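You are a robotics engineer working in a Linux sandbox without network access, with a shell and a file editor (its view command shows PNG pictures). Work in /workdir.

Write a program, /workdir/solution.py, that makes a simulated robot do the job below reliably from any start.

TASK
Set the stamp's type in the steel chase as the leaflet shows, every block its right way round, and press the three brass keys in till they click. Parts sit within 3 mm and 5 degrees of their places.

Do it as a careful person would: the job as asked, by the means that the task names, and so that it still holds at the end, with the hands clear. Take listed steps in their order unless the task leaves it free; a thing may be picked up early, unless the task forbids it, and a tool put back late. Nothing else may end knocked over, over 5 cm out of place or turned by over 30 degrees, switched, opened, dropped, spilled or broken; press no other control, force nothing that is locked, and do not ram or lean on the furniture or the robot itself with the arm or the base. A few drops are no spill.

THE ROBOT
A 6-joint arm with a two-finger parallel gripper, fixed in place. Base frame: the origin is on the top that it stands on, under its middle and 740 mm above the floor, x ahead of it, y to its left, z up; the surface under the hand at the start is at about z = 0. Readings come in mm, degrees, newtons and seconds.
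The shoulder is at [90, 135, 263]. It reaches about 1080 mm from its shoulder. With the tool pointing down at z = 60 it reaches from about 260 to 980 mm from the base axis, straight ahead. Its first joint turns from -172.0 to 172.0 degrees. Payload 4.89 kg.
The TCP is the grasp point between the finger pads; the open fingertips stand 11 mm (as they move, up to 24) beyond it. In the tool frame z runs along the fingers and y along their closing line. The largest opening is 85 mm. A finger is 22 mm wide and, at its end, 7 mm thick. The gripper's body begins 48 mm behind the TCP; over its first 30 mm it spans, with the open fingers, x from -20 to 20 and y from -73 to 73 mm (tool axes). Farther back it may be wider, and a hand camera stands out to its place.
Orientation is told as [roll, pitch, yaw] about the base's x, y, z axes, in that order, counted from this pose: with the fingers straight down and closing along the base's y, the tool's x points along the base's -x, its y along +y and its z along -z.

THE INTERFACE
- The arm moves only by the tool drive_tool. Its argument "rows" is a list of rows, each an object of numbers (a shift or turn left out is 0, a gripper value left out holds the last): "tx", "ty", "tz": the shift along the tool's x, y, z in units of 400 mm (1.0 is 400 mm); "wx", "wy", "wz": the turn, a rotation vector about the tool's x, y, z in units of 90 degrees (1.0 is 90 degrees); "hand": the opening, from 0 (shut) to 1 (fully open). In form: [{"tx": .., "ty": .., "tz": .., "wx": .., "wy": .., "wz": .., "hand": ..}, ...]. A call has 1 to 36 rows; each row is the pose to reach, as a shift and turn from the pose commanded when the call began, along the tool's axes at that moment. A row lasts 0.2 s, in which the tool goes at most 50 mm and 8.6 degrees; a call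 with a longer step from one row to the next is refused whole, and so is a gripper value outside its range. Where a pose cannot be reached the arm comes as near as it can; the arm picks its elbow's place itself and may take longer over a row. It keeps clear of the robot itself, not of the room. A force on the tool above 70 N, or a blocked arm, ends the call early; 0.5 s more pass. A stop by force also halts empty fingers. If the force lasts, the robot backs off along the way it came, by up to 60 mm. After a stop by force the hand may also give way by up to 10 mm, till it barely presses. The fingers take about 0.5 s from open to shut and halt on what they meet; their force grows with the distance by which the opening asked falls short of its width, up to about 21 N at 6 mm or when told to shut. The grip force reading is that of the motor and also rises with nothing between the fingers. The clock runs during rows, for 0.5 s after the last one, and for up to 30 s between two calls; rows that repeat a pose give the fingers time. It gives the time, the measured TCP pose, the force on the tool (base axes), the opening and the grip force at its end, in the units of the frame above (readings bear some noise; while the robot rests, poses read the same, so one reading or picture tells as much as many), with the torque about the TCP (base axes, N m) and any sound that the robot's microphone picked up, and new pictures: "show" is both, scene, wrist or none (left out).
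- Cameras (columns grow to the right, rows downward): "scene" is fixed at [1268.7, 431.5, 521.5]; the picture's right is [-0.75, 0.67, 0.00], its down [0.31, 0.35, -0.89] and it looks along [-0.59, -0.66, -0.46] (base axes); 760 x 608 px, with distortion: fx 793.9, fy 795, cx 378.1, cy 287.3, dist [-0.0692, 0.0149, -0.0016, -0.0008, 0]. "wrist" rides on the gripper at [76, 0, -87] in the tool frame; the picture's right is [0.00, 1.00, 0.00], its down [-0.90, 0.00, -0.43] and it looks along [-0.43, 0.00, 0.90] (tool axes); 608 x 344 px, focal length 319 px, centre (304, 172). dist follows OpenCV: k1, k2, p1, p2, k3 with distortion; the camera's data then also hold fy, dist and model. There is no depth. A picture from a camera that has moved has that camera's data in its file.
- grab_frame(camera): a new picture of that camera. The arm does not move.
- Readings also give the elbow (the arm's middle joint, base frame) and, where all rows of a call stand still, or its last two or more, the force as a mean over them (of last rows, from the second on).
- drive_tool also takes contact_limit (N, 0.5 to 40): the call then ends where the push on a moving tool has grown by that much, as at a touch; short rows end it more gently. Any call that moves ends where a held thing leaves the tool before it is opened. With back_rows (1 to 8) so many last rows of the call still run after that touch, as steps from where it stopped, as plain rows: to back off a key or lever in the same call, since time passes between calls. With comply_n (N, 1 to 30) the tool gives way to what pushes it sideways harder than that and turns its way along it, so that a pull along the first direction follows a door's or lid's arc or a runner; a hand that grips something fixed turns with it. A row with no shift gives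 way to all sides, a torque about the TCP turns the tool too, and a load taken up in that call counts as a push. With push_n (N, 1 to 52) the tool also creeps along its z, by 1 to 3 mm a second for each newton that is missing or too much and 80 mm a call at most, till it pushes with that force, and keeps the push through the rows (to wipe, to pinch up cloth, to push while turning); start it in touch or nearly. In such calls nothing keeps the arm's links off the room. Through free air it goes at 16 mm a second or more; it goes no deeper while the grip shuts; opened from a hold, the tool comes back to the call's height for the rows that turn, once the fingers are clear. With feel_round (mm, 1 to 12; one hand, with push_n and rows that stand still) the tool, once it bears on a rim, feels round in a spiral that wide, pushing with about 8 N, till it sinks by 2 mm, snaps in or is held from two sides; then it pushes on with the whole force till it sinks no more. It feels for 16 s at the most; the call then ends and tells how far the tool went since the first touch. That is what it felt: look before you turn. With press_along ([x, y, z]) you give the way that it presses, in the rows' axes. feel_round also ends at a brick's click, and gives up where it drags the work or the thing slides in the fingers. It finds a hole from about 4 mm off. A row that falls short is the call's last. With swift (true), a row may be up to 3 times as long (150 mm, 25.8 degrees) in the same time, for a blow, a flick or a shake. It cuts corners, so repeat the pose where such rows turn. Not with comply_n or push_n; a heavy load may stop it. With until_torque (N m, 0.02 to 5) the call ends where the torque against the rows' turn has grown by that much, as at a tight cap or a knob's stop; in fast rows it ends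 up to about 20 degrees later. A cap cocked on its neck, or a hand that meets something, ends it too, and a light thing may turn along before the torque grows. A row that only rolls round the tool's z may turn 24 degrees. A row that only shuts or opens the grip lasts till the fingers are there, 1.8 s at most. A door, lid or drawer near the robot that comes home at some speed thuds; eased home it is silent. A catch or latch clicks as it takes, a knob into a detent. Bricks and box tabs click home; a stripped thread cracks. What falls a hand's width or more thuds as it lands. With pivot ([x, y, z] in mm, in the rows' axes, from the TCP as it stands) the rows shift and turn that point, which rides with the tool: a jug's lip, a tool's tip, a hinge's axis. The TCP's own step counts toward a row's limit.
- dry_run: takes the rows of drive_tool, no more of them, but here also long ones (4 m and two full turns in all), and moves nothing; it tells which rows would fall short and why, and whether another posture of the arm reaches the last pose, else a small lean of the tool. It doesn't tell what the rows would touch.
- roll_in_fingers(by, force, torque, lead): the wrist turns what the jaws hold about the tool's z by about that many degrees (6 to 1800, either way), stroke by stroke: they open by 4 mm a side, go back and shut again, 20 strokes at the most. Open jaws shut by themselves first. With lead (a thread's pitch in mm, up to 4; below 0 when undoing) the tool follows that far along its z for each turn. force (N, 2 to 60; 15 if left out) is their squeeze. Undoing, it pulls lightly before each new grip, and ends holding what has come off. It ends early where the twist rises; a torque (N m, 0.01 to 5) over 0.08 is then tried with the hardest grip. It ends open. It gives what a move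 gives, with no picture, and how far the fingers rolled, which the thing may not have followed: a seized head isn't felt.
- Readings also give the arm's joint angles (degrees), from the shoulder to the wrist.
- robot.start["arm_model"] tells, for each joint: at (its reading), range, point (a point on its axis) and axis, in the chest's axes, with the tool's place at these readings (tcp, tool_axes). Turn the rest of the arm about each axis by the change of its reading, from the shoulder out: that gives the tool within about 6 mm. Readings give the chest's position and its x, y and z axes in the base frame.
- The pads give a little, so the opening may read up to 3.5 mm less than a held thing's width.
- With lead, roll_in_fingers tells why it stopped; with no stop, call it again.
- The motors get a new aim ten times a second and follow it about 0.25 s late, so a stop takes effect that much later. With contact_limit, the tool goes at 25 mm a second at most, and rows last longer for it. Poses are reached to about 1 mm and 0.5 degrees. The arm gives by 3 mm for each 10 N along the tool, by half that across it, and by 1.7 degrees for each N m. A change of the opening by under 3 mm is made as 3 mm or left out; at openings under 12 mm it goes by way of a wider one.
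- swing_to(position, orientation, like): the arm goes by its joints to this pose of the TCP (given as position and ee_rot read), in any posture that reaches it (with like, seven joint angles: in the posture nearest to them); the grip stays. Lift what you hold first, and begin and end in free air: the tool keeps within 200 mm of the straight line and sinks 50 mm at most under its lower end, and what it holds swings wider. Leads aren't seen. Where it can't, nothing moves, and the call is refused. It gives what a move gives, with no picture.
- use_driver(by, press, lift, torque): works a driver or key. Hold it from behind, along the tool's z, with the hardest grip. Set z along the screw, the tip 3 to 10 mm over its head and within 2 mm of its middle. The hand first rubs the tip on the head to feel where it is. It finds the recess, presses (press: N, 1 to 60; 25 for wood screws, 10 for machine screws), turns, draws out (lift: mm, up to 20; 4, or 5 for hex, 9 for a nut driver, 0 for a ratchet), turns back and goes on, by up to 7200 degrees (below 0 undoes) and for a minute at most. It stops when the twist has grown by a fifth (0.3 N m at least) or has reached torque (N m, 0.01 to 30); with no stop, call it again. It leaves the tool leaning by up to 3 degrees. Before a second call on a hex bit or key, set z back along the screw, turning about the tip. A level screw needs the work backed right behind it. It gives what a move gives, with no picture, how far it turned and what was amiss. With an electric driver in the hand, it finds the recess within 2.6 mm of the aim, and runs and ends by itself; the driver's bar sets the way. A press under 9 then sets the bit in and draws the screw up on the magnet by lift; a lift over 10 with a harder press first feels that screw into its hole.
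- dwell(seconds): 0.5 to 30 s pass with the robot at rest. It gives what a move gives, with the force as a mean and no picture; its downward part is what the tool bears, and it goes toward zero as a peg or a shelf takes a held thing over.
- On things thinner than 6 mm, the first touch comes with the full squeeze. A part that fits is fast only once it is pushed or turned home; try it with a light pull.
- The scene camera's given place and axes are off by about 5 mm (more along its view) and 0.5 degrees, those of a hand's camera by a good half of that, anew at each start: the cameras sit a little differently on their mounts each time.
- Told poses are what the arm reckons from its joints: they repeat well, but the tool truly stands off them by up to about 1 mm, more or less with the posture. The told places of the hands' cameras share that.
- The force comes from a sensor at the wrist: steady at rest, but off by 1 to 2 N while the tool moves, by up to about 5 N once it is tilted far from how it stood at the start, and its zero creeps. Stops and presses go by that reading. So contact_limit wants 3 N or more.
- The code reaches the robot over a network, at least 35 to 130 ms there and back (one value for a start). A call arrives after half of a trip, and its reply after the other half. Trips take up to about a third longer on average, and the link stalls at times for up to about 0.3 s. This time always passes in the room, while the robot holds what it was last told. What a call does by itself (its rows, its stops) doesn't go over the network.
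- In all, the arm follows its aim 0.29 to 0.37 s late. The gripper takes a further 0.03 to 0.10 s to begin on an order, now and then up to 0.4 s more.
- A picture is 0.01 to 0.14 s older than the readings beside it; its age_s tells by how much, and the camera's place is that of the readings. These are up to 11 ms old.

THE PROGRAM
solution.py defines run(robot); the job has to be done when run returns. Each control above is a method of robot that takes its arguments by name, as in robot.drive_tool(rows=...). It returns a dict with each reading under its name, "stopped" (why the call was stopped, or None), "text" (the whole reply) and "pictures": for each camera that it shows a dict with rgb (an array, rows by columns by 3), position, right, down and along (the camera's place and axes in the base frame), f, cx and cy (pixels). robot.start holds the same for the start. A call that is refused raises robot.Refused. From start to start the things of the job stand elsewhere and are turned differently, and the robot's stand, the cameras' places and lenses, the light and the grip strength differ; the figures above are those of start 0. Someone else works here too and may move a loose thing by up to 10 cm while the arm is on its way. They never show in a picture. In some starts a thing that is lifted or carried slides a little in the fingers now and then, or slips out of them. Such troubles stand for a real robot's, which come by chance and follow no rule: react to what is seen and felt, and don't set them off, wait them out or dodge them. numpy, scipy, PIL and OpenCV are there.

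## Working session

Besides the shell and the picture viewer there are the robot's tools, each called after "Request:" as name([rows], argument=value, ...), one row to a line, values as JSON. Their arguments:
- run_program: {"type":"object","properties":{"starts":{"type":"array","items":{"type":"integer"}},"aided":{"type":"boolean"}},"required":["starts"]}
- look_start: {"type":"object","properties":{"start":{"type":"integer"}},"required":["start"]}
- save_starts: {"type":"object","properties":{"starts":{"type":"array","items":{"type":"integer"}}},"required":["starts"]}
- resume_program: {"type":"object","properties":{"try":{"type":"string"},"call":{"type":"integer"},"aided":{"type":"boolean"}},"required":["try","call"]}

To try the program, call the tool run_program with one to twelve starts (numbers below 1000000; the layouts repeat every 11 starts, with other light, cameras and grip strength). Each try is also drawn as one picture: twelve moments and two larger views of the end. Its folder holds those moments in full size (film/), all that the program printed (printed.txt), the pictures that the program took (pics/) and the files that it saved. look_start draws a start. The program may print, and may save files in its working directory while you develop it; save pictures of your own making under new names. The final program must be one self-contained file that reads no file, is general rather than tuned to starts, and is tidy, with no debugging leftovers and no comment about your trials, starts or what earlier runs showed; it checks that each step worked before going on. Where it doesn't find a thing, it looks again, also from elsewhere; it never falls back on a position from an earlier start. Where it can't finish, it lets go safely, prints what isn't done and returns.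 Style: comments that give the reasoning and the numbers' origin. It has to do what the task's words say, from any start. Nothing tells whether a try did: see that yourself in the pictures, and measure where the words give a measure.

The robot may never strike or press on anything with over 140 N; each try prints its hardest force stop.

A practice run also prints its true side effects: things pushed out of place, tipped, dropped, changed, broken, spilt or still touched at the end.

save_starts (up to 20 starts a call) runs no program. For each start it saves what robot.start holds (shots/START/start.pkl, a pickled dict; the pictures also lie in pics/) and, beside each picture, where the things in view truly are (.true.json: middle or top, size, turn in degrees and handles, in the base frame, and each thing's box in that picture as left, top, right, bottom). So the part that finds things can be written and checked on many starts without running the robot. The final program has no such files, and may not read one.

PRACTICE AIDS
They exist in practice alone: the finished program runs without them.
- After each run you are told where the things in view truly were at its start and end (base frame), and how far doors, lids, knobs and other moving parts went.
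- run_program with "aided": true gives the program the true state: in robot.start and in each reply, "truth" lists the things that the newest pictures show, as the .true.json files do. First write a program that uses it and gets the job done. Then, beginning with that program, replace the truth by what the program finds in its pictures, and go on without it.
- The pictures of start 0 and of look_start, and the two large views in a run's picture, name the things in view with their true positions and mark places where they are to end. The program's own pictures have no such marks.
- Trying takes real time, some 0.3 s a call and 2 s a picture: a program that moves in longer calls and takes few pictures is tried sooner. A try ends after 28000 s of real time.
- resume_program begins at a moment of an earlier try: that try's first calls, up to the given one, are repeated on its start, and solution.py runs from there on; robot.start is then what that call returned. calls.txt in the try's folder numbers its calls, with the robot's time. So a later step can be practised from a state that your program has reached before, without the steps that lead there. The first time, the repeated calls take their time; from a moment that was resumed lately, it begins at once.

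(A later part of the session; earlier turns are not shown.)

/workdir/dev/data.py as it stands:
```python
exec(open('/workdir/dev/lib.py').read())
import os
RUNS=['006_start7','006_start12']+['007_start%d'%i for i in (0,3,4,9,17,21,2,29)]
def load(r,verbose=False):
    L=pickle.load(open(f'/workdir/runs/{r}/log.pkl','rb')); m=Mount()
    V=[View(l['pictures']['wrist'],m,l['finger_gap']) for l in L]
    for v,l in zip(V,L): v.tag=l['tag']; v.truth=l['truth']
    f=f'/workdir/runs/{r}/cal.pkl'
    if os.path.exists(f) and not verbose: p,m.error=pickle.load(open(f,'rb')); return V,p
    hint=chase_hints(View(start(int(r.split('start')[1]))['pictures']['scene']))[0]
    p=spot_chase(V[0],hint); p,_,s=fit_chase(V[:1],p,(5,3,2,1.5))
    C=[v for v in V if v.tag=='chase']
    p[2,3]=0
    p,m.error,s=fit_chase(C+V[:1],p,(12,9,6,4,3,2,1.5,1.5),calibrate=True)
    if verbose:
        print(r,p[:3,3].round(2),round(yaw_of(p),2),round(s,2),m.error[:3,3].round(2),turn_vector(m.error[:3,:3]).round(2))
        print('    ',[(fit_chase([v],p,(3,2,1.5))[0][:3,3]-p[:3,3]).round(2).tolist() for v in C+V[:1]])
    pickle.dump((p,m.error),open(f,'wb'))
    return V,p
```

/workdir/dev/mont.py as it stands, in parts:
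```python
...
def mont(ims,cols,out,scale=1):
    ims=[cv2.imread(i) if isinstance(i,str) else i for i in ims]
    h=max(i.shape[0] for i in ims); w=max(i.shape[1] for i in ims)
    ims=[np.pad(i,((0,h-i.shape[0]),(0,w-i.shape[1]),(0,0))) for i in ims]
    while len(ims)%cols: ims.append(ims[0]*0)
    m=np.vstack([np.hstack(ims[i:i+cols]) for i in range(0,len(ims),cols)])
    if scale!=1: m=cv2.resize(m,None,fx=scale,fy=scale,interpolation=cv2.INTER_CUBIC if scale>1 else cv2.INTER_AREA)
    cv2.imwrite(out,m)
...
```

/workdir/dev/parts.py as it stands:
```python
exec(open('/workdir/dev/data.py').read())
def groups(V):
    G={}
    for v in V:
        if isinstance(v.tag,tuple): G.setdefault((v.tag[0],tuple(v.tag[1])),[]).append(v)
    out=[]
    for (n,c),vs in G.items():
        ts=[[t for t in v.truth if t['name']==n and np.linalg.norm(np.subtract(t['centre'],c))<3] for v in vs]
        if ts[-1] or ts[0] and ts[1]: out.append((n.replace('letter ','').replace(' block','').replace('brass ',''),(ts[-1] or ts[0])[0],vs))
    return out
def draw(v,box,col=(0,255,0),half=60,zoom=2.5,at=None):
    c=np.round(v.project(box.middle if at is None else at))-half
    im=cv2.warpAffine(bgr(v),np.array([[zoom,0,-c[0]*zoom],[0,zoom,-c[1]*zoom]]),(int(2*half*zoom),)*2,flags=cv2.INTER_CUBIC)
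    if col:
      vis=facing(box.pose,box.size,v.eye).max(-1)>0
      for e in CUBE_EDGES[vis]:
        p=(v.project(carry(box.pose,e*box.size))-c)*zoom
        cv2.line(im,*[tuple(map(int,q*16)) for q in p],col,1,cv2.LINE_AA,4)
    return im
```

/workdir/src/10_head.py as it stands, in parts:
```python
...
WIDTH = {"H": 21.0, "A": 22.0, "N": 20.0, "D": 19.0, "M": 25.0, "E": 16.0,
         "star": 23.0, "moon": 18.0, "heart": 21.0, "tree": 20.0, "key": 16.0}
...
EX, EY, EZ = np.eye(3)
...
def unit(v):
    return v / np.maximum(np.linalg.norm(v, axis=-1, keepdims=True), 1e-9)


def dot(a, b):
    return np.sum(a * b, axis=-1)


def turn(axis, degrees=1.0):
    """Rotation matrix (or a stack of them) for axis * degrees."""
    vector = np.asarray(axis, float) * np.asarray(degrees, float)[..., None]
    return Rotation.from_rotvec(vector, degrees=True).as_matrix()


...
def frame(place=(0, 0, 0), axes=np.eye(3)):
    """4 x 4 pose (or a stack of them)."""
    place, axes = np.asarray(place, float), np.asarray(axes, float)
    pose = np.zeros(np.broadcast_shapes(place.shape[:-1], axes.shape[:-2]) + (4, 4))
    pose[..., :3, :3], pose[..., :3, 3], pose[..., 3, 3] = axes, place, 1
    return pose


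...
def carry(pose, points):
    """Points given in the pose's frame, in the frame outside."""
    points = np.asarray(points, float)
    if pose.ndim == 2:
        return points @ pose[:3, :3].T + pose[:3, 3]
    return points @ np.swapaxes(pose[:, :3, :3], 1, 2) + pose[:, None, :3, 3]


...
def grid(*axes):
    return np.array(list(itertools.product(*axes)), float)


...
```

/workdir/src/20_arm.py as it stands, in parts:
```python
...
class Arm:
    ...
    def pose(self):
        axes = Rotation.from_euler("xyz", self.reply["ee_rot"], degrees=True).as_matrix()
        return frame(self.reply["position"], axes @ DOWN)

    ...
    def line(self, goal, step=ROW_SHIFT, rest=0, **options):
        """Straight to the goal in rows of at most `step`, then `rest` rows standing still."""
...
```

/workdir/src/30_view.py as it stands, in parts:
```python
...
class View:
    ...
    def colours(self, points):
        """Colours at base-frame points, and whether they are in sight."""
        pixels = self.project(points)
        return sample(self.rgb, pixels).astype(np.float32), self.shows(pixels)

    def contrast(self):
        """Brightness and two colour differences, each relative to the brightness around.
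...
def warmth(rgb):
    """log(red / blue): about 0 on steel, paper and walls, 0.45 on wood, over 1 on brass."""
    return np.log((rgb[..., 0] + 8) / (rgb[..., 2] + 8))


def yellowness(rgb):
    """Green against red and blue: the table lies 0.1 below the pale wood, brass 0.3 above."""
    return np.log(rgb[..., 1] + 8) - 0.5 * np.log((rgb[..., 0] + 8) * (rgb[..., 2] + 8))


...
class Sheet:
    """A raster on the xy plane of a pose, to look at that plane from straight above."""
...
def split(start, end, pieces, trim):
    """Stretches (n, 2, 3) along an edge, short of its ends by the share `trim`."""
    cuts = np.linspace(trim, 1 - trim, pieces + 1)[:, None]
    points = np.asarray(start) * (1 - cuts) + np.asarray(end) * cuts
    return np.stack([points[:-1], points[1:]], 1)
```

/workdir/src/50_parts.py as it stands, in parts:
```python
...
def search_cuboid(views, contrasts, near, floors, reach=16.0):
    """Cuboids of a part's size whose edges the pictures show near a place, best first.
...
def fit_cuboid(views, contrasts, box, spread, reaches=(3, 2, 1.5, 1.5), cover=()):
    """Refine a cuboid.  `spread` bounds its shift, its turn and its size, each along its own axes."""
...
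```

View /workdir/v/a.png

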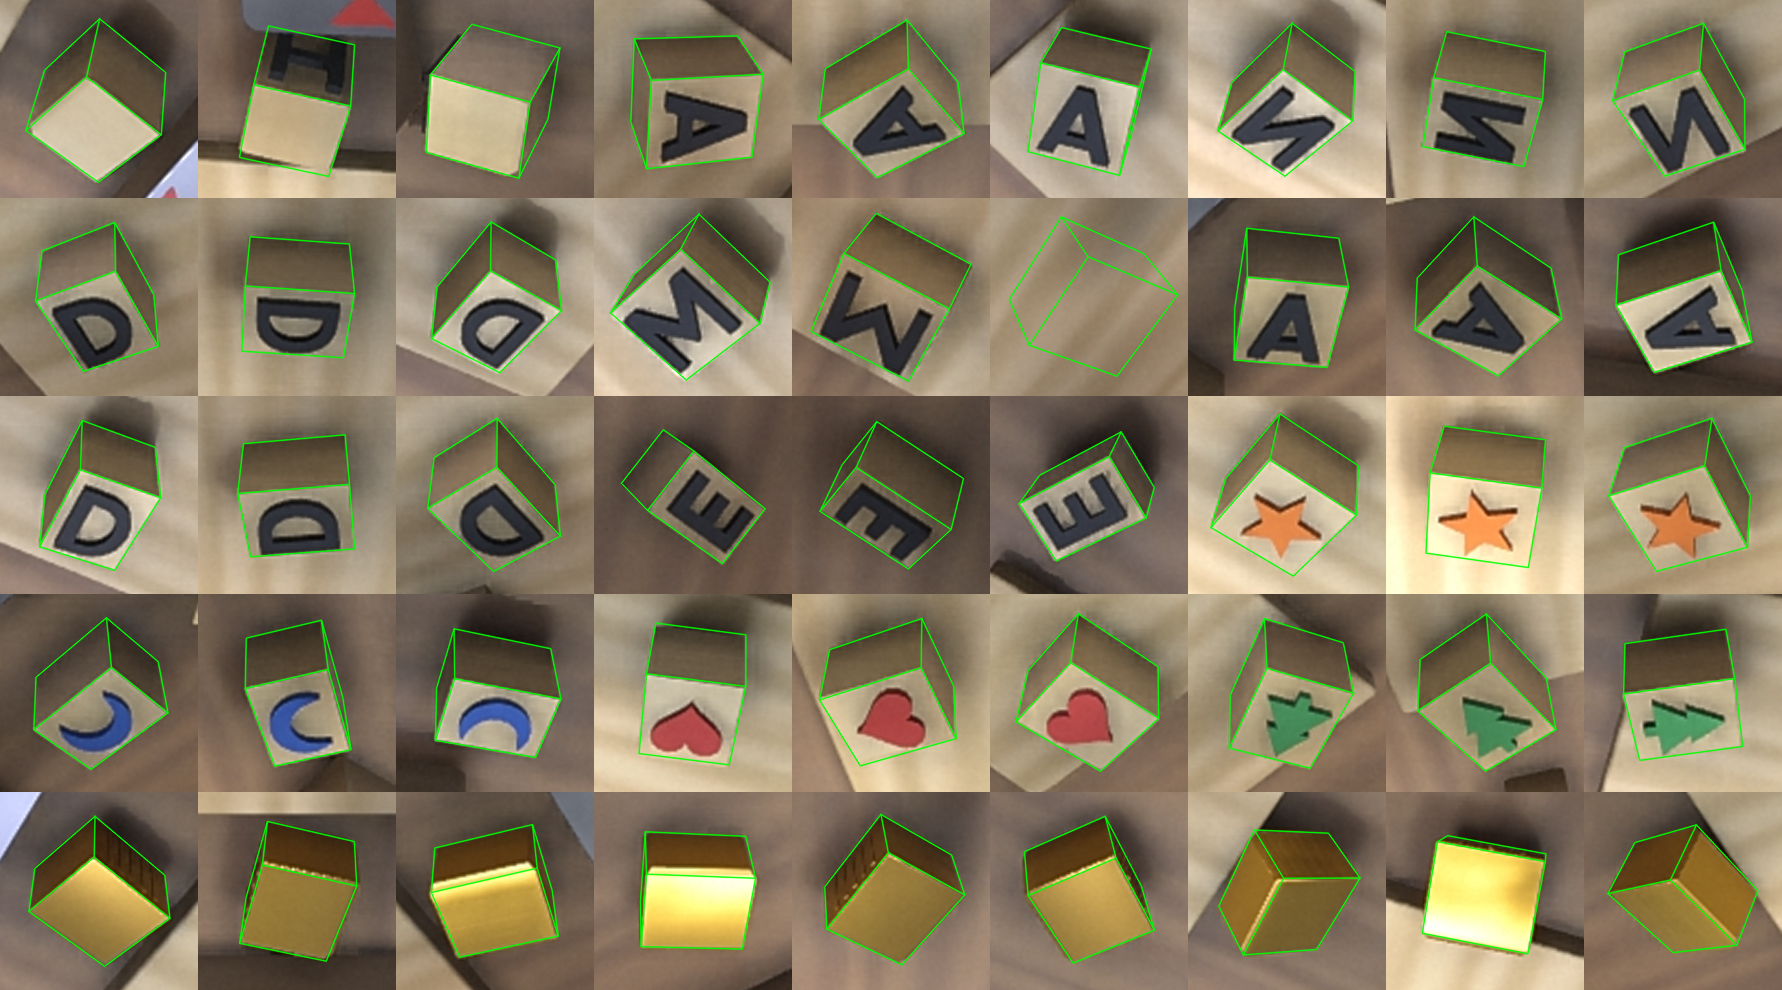

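```bash
cd /workdir && cat > /tmp/a.py <<'E'
exec(open('/workdir/dev/parts.py').read())
np.set_printoptions(suppress=True,precision=1,linewidth=200)
rng=np.random.default_rng(1); ims=[]; out=[]
for r in RUNS:
    V,p=load(r)
    for n,t,vs in groups(V):
        C=[v.contrast() for v in vs]; near=np.array(t['centre'])+np.r_[rng.uniform(-9,9,2),0]
        F=search_cuboid(vs,C,near,[9 if t['foot_top_z'][0]>7 else 0])
        R=[fit_cuboid(vs,C,b,[3,3,3,6,6,6,3,3,3]) for s,b in F[:4]]
        b,s=max(R,key=lambda x:x[1])
        up=np.abs(b.pose[2,:3]); tilt=np.degrees(np.arccos(up.max())); T=t.get('tilt',0); T=abs((T+45)%90-45)
        W=WIDTH[n.upper() if len(n)==1 else n]
        se=np.abs(np.sort(b.size)-np.sort([W,24,20.8 if n=='key' else 19])).max()
        out.append((r,n,t,b.pose,b.size))
        if np.linalg.norm(b.middle-t['centre'])>2.2 or abs(tilt-T)>2.5 or se>0.9 or s<0.62:
            print(r,f'{n:6s} T{t.get("tilt",0):3d} err',b.middle-t['centre'],'size',b.size,'tilt %.1f'%tilt,'sup',np.array([x[1]*10 for x in R]),'sc',np.array([x[0] for x in F]))
            ims+=[draw(v,b,half=45,zoom=1.7) for v in vs]
pickle.dump(out,open('/tmp/fits.pkl','wb')); print(len(out))
mont(ims,12,'/workdir/v/a.png')
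E
python3 /tmp/a.py
```

```text
006_start7 n      T 90 err [ 1.1 -1.3  1.4] size [19.5 22.8 23.2] tilt 3.5 sup [7.  8.5 6.9 8.5] sc [4.5 4.4 4.4 4.4 4.  3.9]
006_start7 moon   T 90 err [-0.7 -0.2  2.4] size [21.7 18.1 18.9] tilt 1.3 sup [6.7 6.7 7.5 6.7] sc [10.3 10.   9.7  9.1  7.2  5.8]
006_start7 heart  T 90 err [0.8 0.6 3. ] size [21.  17.  20.7] tilt 1.2 sup [6.4 6.3 6.  6.5] sc [10.4 10.2 10.1 10.1  8.8]
006_start7 key    T 90 err [-0.1 -0.1 -0.5] size [24.1 21.8 15.3] tilt 1.0 sup [7.  4.6 4.5 4.2] sc [14.6  6.5  6.4  6.4]
006_start7 key    T 90 err [ 1.  -0.6  2.2] size [24.2 23.3 15.7] tilt 1.1 sup [7.1 7.9 6.  5.4] sc [8.9 8.4 7.4 6.2 5.9 5.6]
006_start12 h      T 90 err [ 1.2 -0.8  0.6] size [21.1 21.2 23.6] tilt 1.7 sup [6.3 6.3 6.3 6.2] sc [11.8 11.4 10.7 10.3  7.2  7.1]
007_start3 n      T 90 err [ 0.4 -0.1  0.1] size [20.  23.5 21.1] tilt 2.6 sup [6.9 6.9 6.2 6.9] sc [11.1 11.   9.2  8.5  6.6  3. ]
007_start3 a      T 90 err [ 0.9 -1.2  0.1] size [24.  21.2 21.3] tilt 0.9 sup [7.5 7.5 6.7 7.5] sc [12.5 11.3 10.5  8.8  8.2]
007_start3 moon   T 90 err [ 0.9  0.5 -0.2] size [21.2 24.1 17.8] tilt 1.1 sup [7.  6.9 6.1 6.7] sc [10.8 10.   7.4  6.7  6.5  5.5]
007_start3 key    T  0 err [ 0.5 -0.8  0.9] size [24.  15.9 19.9] tilt 0.4 sup [9.  9.  9.  6.8] sc [14.  12.1 10.4  9.9  9.4  8.3]
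007_start3 key    T  0 err [0.3 0.1 1.3] size [23.8 19.8 15.8] tilt 0.5 sup [8.8 8.7 8.8 8.8] sc [14.1 12.4 12.1 10.   8.3  8.2]
007_start3 key    T 90 err [-0.7 -0.2  0.3] size [21.7 23.8 15.3] tilt 22.5 sup [8.1 7.8 6.9 4.2] sc [13.9 12.2 10.8  7.2  6.9  6.7]
007_start4 h      T 90 err [ 0.8  0.  -0.3] size [20.9 21.4 23.5] tilt 0.5 sup [7.1 7.1 7.1 7.2] sc [11.3 10.4  9.9  9.8  4.1]
007_start4 m      T  0 err [-0.2  0.2 -1.4] size [24.  24.6 18.8] tilt 0.4 sup [5.4 4.7 5.  4.5] sc [5.9 5.  4.9 4.8 4.5 4.4]
007_start9 e      T 90 err [ 0.6 -0.9  0.4] size [24.  21.1 15.8] tilt 3.4 sup [7.7 7.7 7.5 5.8] sc [11.9 10.8  7.6  7.5  6.9]
007_start9 key    T 90 err [-0.2 -0.4  0.3] size [24.1 21.8 15.4] tilt 1.3 sup [7.8 7.6 7.6 5.1] sc [14.9  9.9  9.2  9. ]
007_start17 n      T 90 err [0.8 1.9 1.6] size [21.6 16.3 24.2] tilt 1.2 sup [6.6 6.7 6.8 6.7] sc [11.1 10.9  8.7  8.3  8. ]
007_start17 a      T 90 err [0.3 0.1 0.1] size [20.9 24.  21.2] tilt 2.3 sup [6.1 6.9 6.9 6.9] sc [13.  12.6 11.6 11.3]
007_start21 d      T 90 err [1.4 0.4 0. ] size [19.1 23.8 21.1] tilt 1.4 sup [7.3 7.5 7.4 6.6] sc [11.5 10.1  9.8  9.5  9.2  6.8]
007_start21 a      T 90 err [0.8 0.2 0.2] size [22.  20.9 23.9] tilt 0.6 sup [7.  7.  6.4 6.4] sc [12.1 11.6  9.3  9.2]
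007_start2 a      T 90 err [-0.4 -0.1 -0. ] size [21.3 22.  23.5] tilt 3.1 sup [7.1 7.  6.4 6.9] sc [12.  11.9 10.9  9.7  9.3  8. ]
007_start29 moon   T 90 err [-0.1 -0.3  0.1] size [21.2 22.7 17.9] tilt 0.9 sup [6.9 7.  6.9 6.9] sc [10.5  9.1  8.7  8.5  8.   4.5]
007_start29 heart  T 90 err [ 0.6  0.6 -0.2] size [20.9 21.  23.6] tilt 1.3 sup [7.5 7.6 7.6 7.4] sc [10.5  9.6  9.5  9.3  5.4]
147
```

View /workdir/v/a.png

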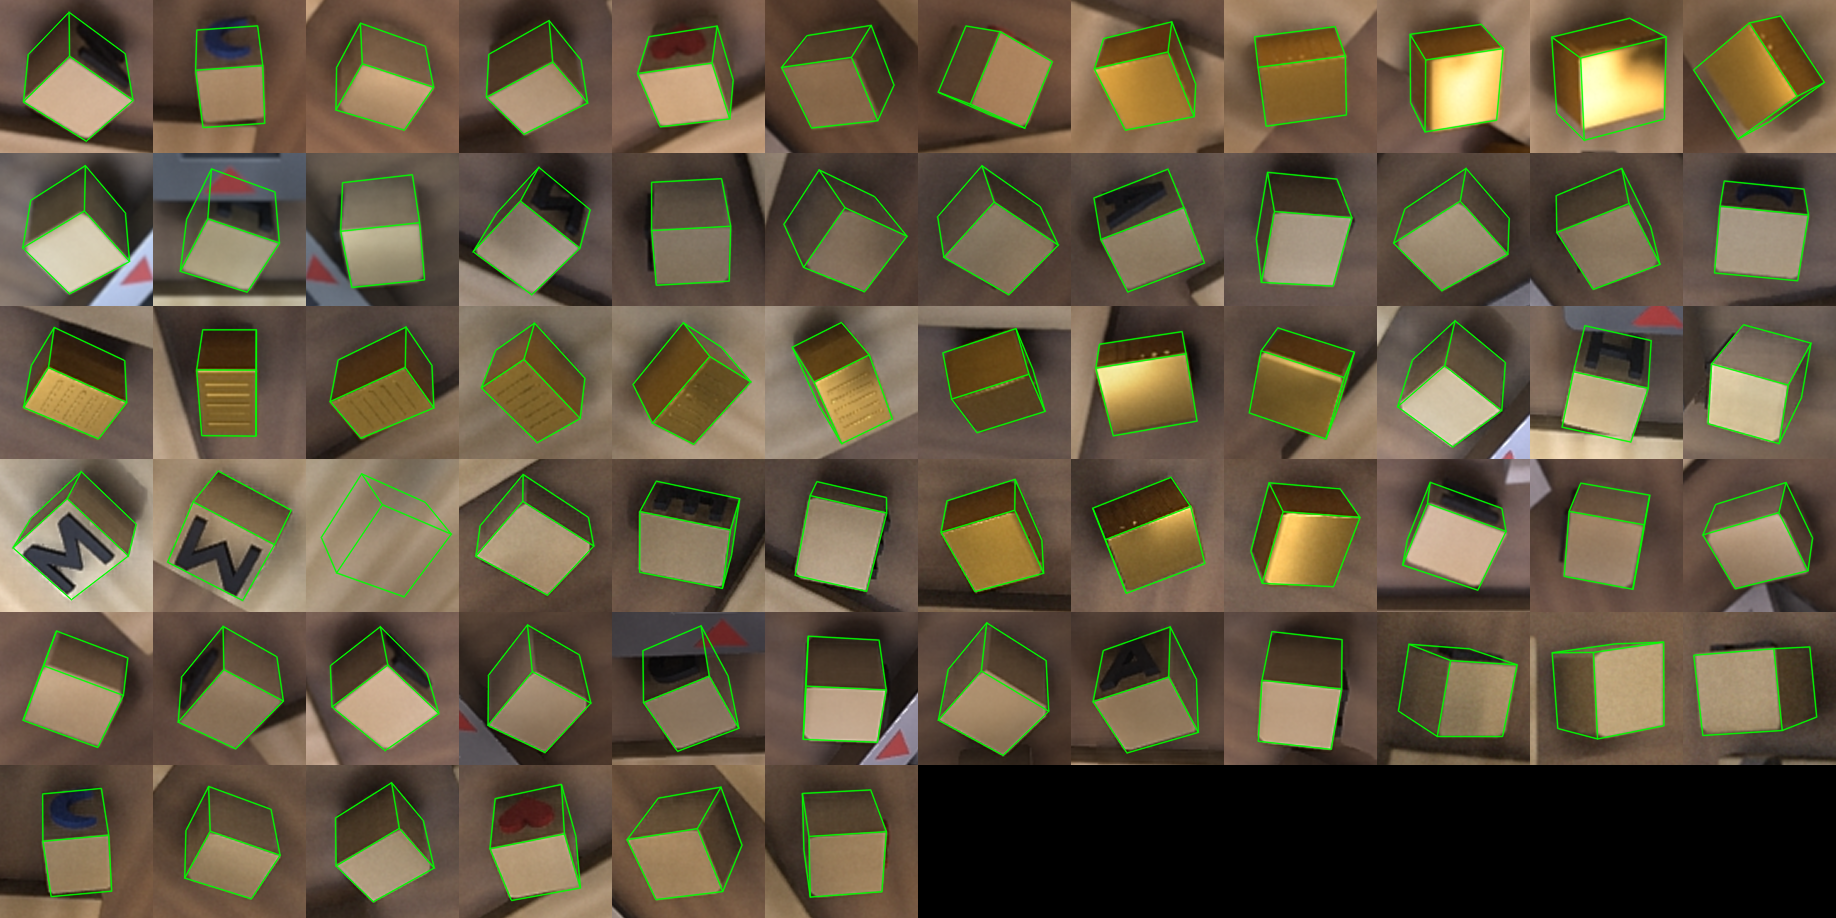

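```bash
cd /workdir && cat > /tmp/a.py <<'E'
exec(open('/workdir/dev/parts.py').read())
F=pickle.load(open('/tmp/fits.pkl','rb')); acc={}; k=0; keys=[]
for r in RUNS:
    V,p=load(r)
    for n,t,vs in groups(V):
        _,_,_,pose,size=F[k]; k+=1
        if t.get('tilt') or n=='key': continue
        want=turn(EZ,t['yaw']); Q=max(CUBE_TURNS,key=lambda Q:np.trace(want.T@pose[:3,:3]@Q))
        P=pose@frame(axes=Q); sz=np.abs(Q.T)@size
        for h in (1.5,2,2.5):
          S=Sheet(P@frame((0,0,sz[2]/2+h)),13,13,1/14)
          for v in vs:
            rgb,seen=v.colours(S.points)
            if seen.all(): acc.setdefault((n,h),[]).append(rgb/rgb.mean())
for h in (1.5,2,2.5): print(h,[round(float(np.std(acc[(n,h)],axis=0).mean()),3) for n in 'hnme'])
ims=[]; avg={}
for n in 'h a n d m e star moon heart tree'.split():
    a=np.median(acc[(n,2)],axis=0)[::-1]; avg[n]=a
    im=np.clip(a*110,0,255).astype(np.uint8)[...,::-1].copy()
    for q in range(-12,13,2):
        c=182+q*14; col=(0,255,255) if q==0 else (255,255,255) if q%4==0 else (160,160,160)
        o=im.copy(); cv2.line(o,(c,0),(c,400),col,1); cv2.line(o,(0,c),(400,c),col,1); im=cv2.addWeighted(o,.35,im,.65,0)
    ims.append(im)
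pickle.dump(avg,open('/tmp/avg.pkl','wb'))
mont(ims,5,'/workdir/v/a.png')
E
python3 /tmp/a.py
```

```text
1.5 [0.181, 0.17, 0.169, 0.193]
2 [0.193, 0.166, 0.177, 0.207]
2.5 [0.217, 0.181, 0.197, 0.227]
```

View /workdir/v/a.png

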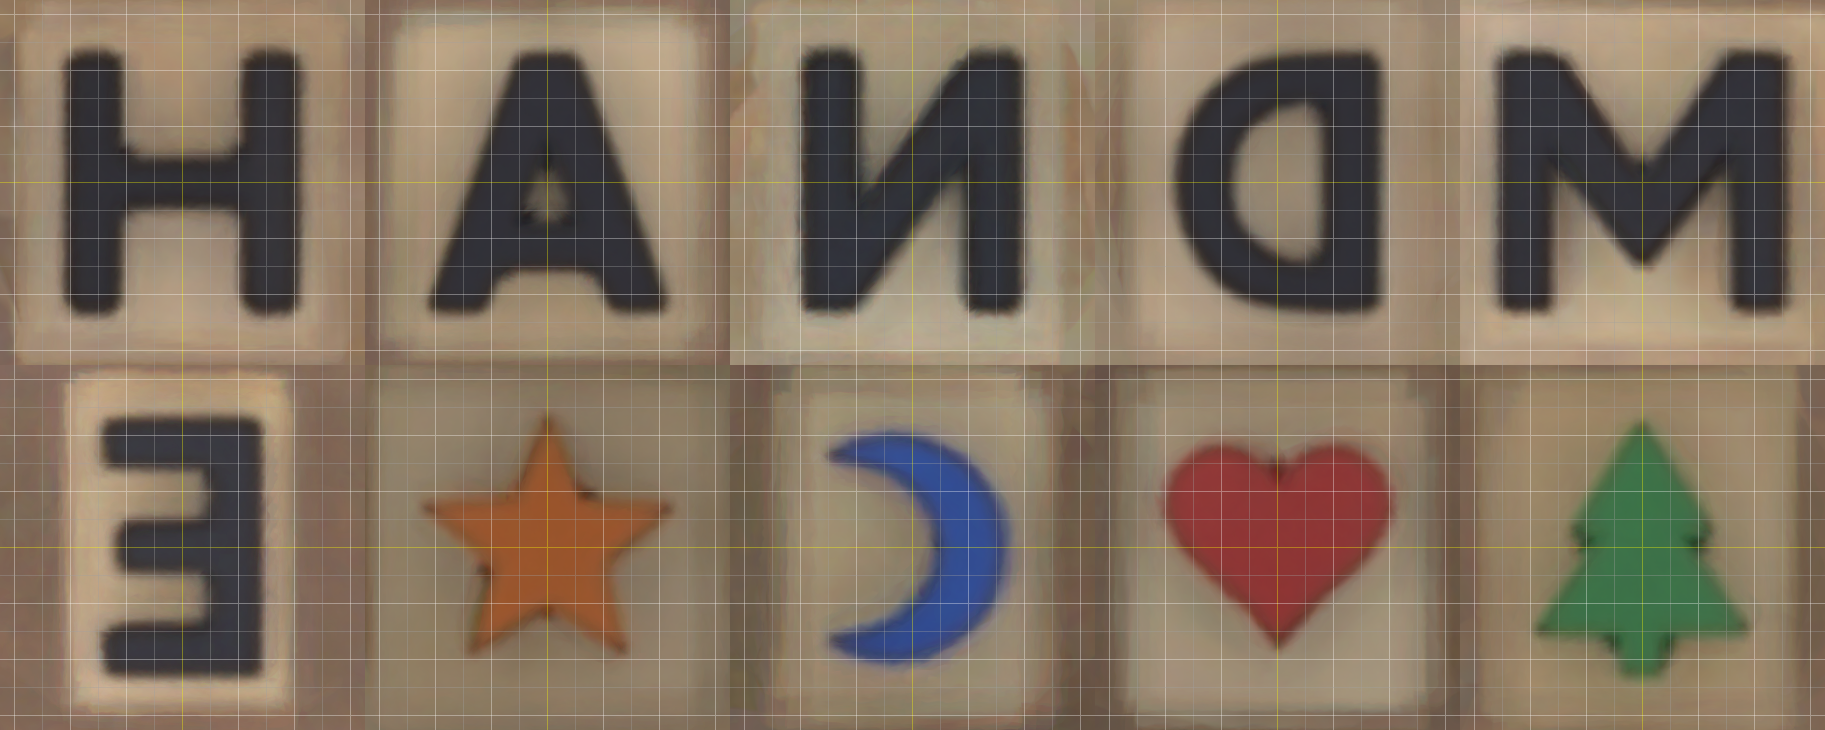

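```bash
cd /workdir && cat > /tmp/a.py <<'E'
exec(open('/workdir/dev/parts.py').read())
np.set_printoptions(suppress=True,precision=2,linewidth=200)
F=pickle.load(open('/tmp/fits.pkl','rb')); k=0; ims=[]
for r in RUNS:
    V,p=load(r); st={True:[],False:[]}
    for n,t,vs in groups(V):
        _,_,_,pose,size=F[k]; k+=1
        g=grid(*[np.linspace(-6,6,5)]*3); c=[]
        for v in vs:
            rgb,seen=v.colours(carry(pose,g)); c.append(rgb[seen])
        c=np.concatenate(c); st[n=='key'].append((np.median(yellowness(c)),np.median(warmth(c))))
        if n!='key': continue
        Q=min([Q for Q in CUBE_TURNS],key=lambda Q:np.abs(np.abs(Q.T)@size-(16,24,21)).sum())
        for s in (0,180):
            P=pose@frame(axes=Q@turn(EY,s)); sz=np.abs(Q.T)@size
            S=Sheet(P@frame((0,0,sz[2]/2)),9,13,1/6)
            for v in vs:
                cs=dot(unit(v.eye-S.pose[:3,3]),P[:3,2])
                if cs>0.2:
                    rgb,seen=v.colours(S.points); im=np.clip(rgb/rgb[20:-20,20:-20].mean()*100,0,255).astype(np.uint8)[...,::-1].copy()
                    cv2.putText(im,'%d %d %.1f'%(k,s>0,cs),(2,10),0,.4,(255,255,255)); ims.append(im)
    print(r,'key',np.min(st[True],0),'wood',np.max(st[False],0),np.median(st[False],0))
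mont(ims,17,'/workdir/v/a.png')
E
python3 /tmp/a.py
```

```text
006_start7 key [0.22 1.08] wood [0.05 0.56] [0.01 0.42]
006_start12 key [0.26 0.82] wood [0.09 0.3 ] [0.05 0.18]
007_start0 key [0.25 0.86] wood [0.08 0.29] [0.03 0.21]
007_start3 key [0.21 0.88] wood [0.05 0.35] [0.01 0.28]
007_start4 key [0.22 0.82] wood [0.07 0.37] [0.04 0.25]
007_start9 key [0.22 0.93] wood [0.07 0.4 ] [0.03 0.32]
007_start17 key [0.21 0.93] wood [0.04 0.48] [-0.    0.33]
007_start21 key [0.22 0.98] wood [0.05 0.44] [0.01 0.34]
007_start2 key [0.28 1.03] wood [0.09 0.46] [0.05 0.35]
007_start29 key [0.24 1.05] wood [0.07 0.5 ] [0.03 0.34]
```

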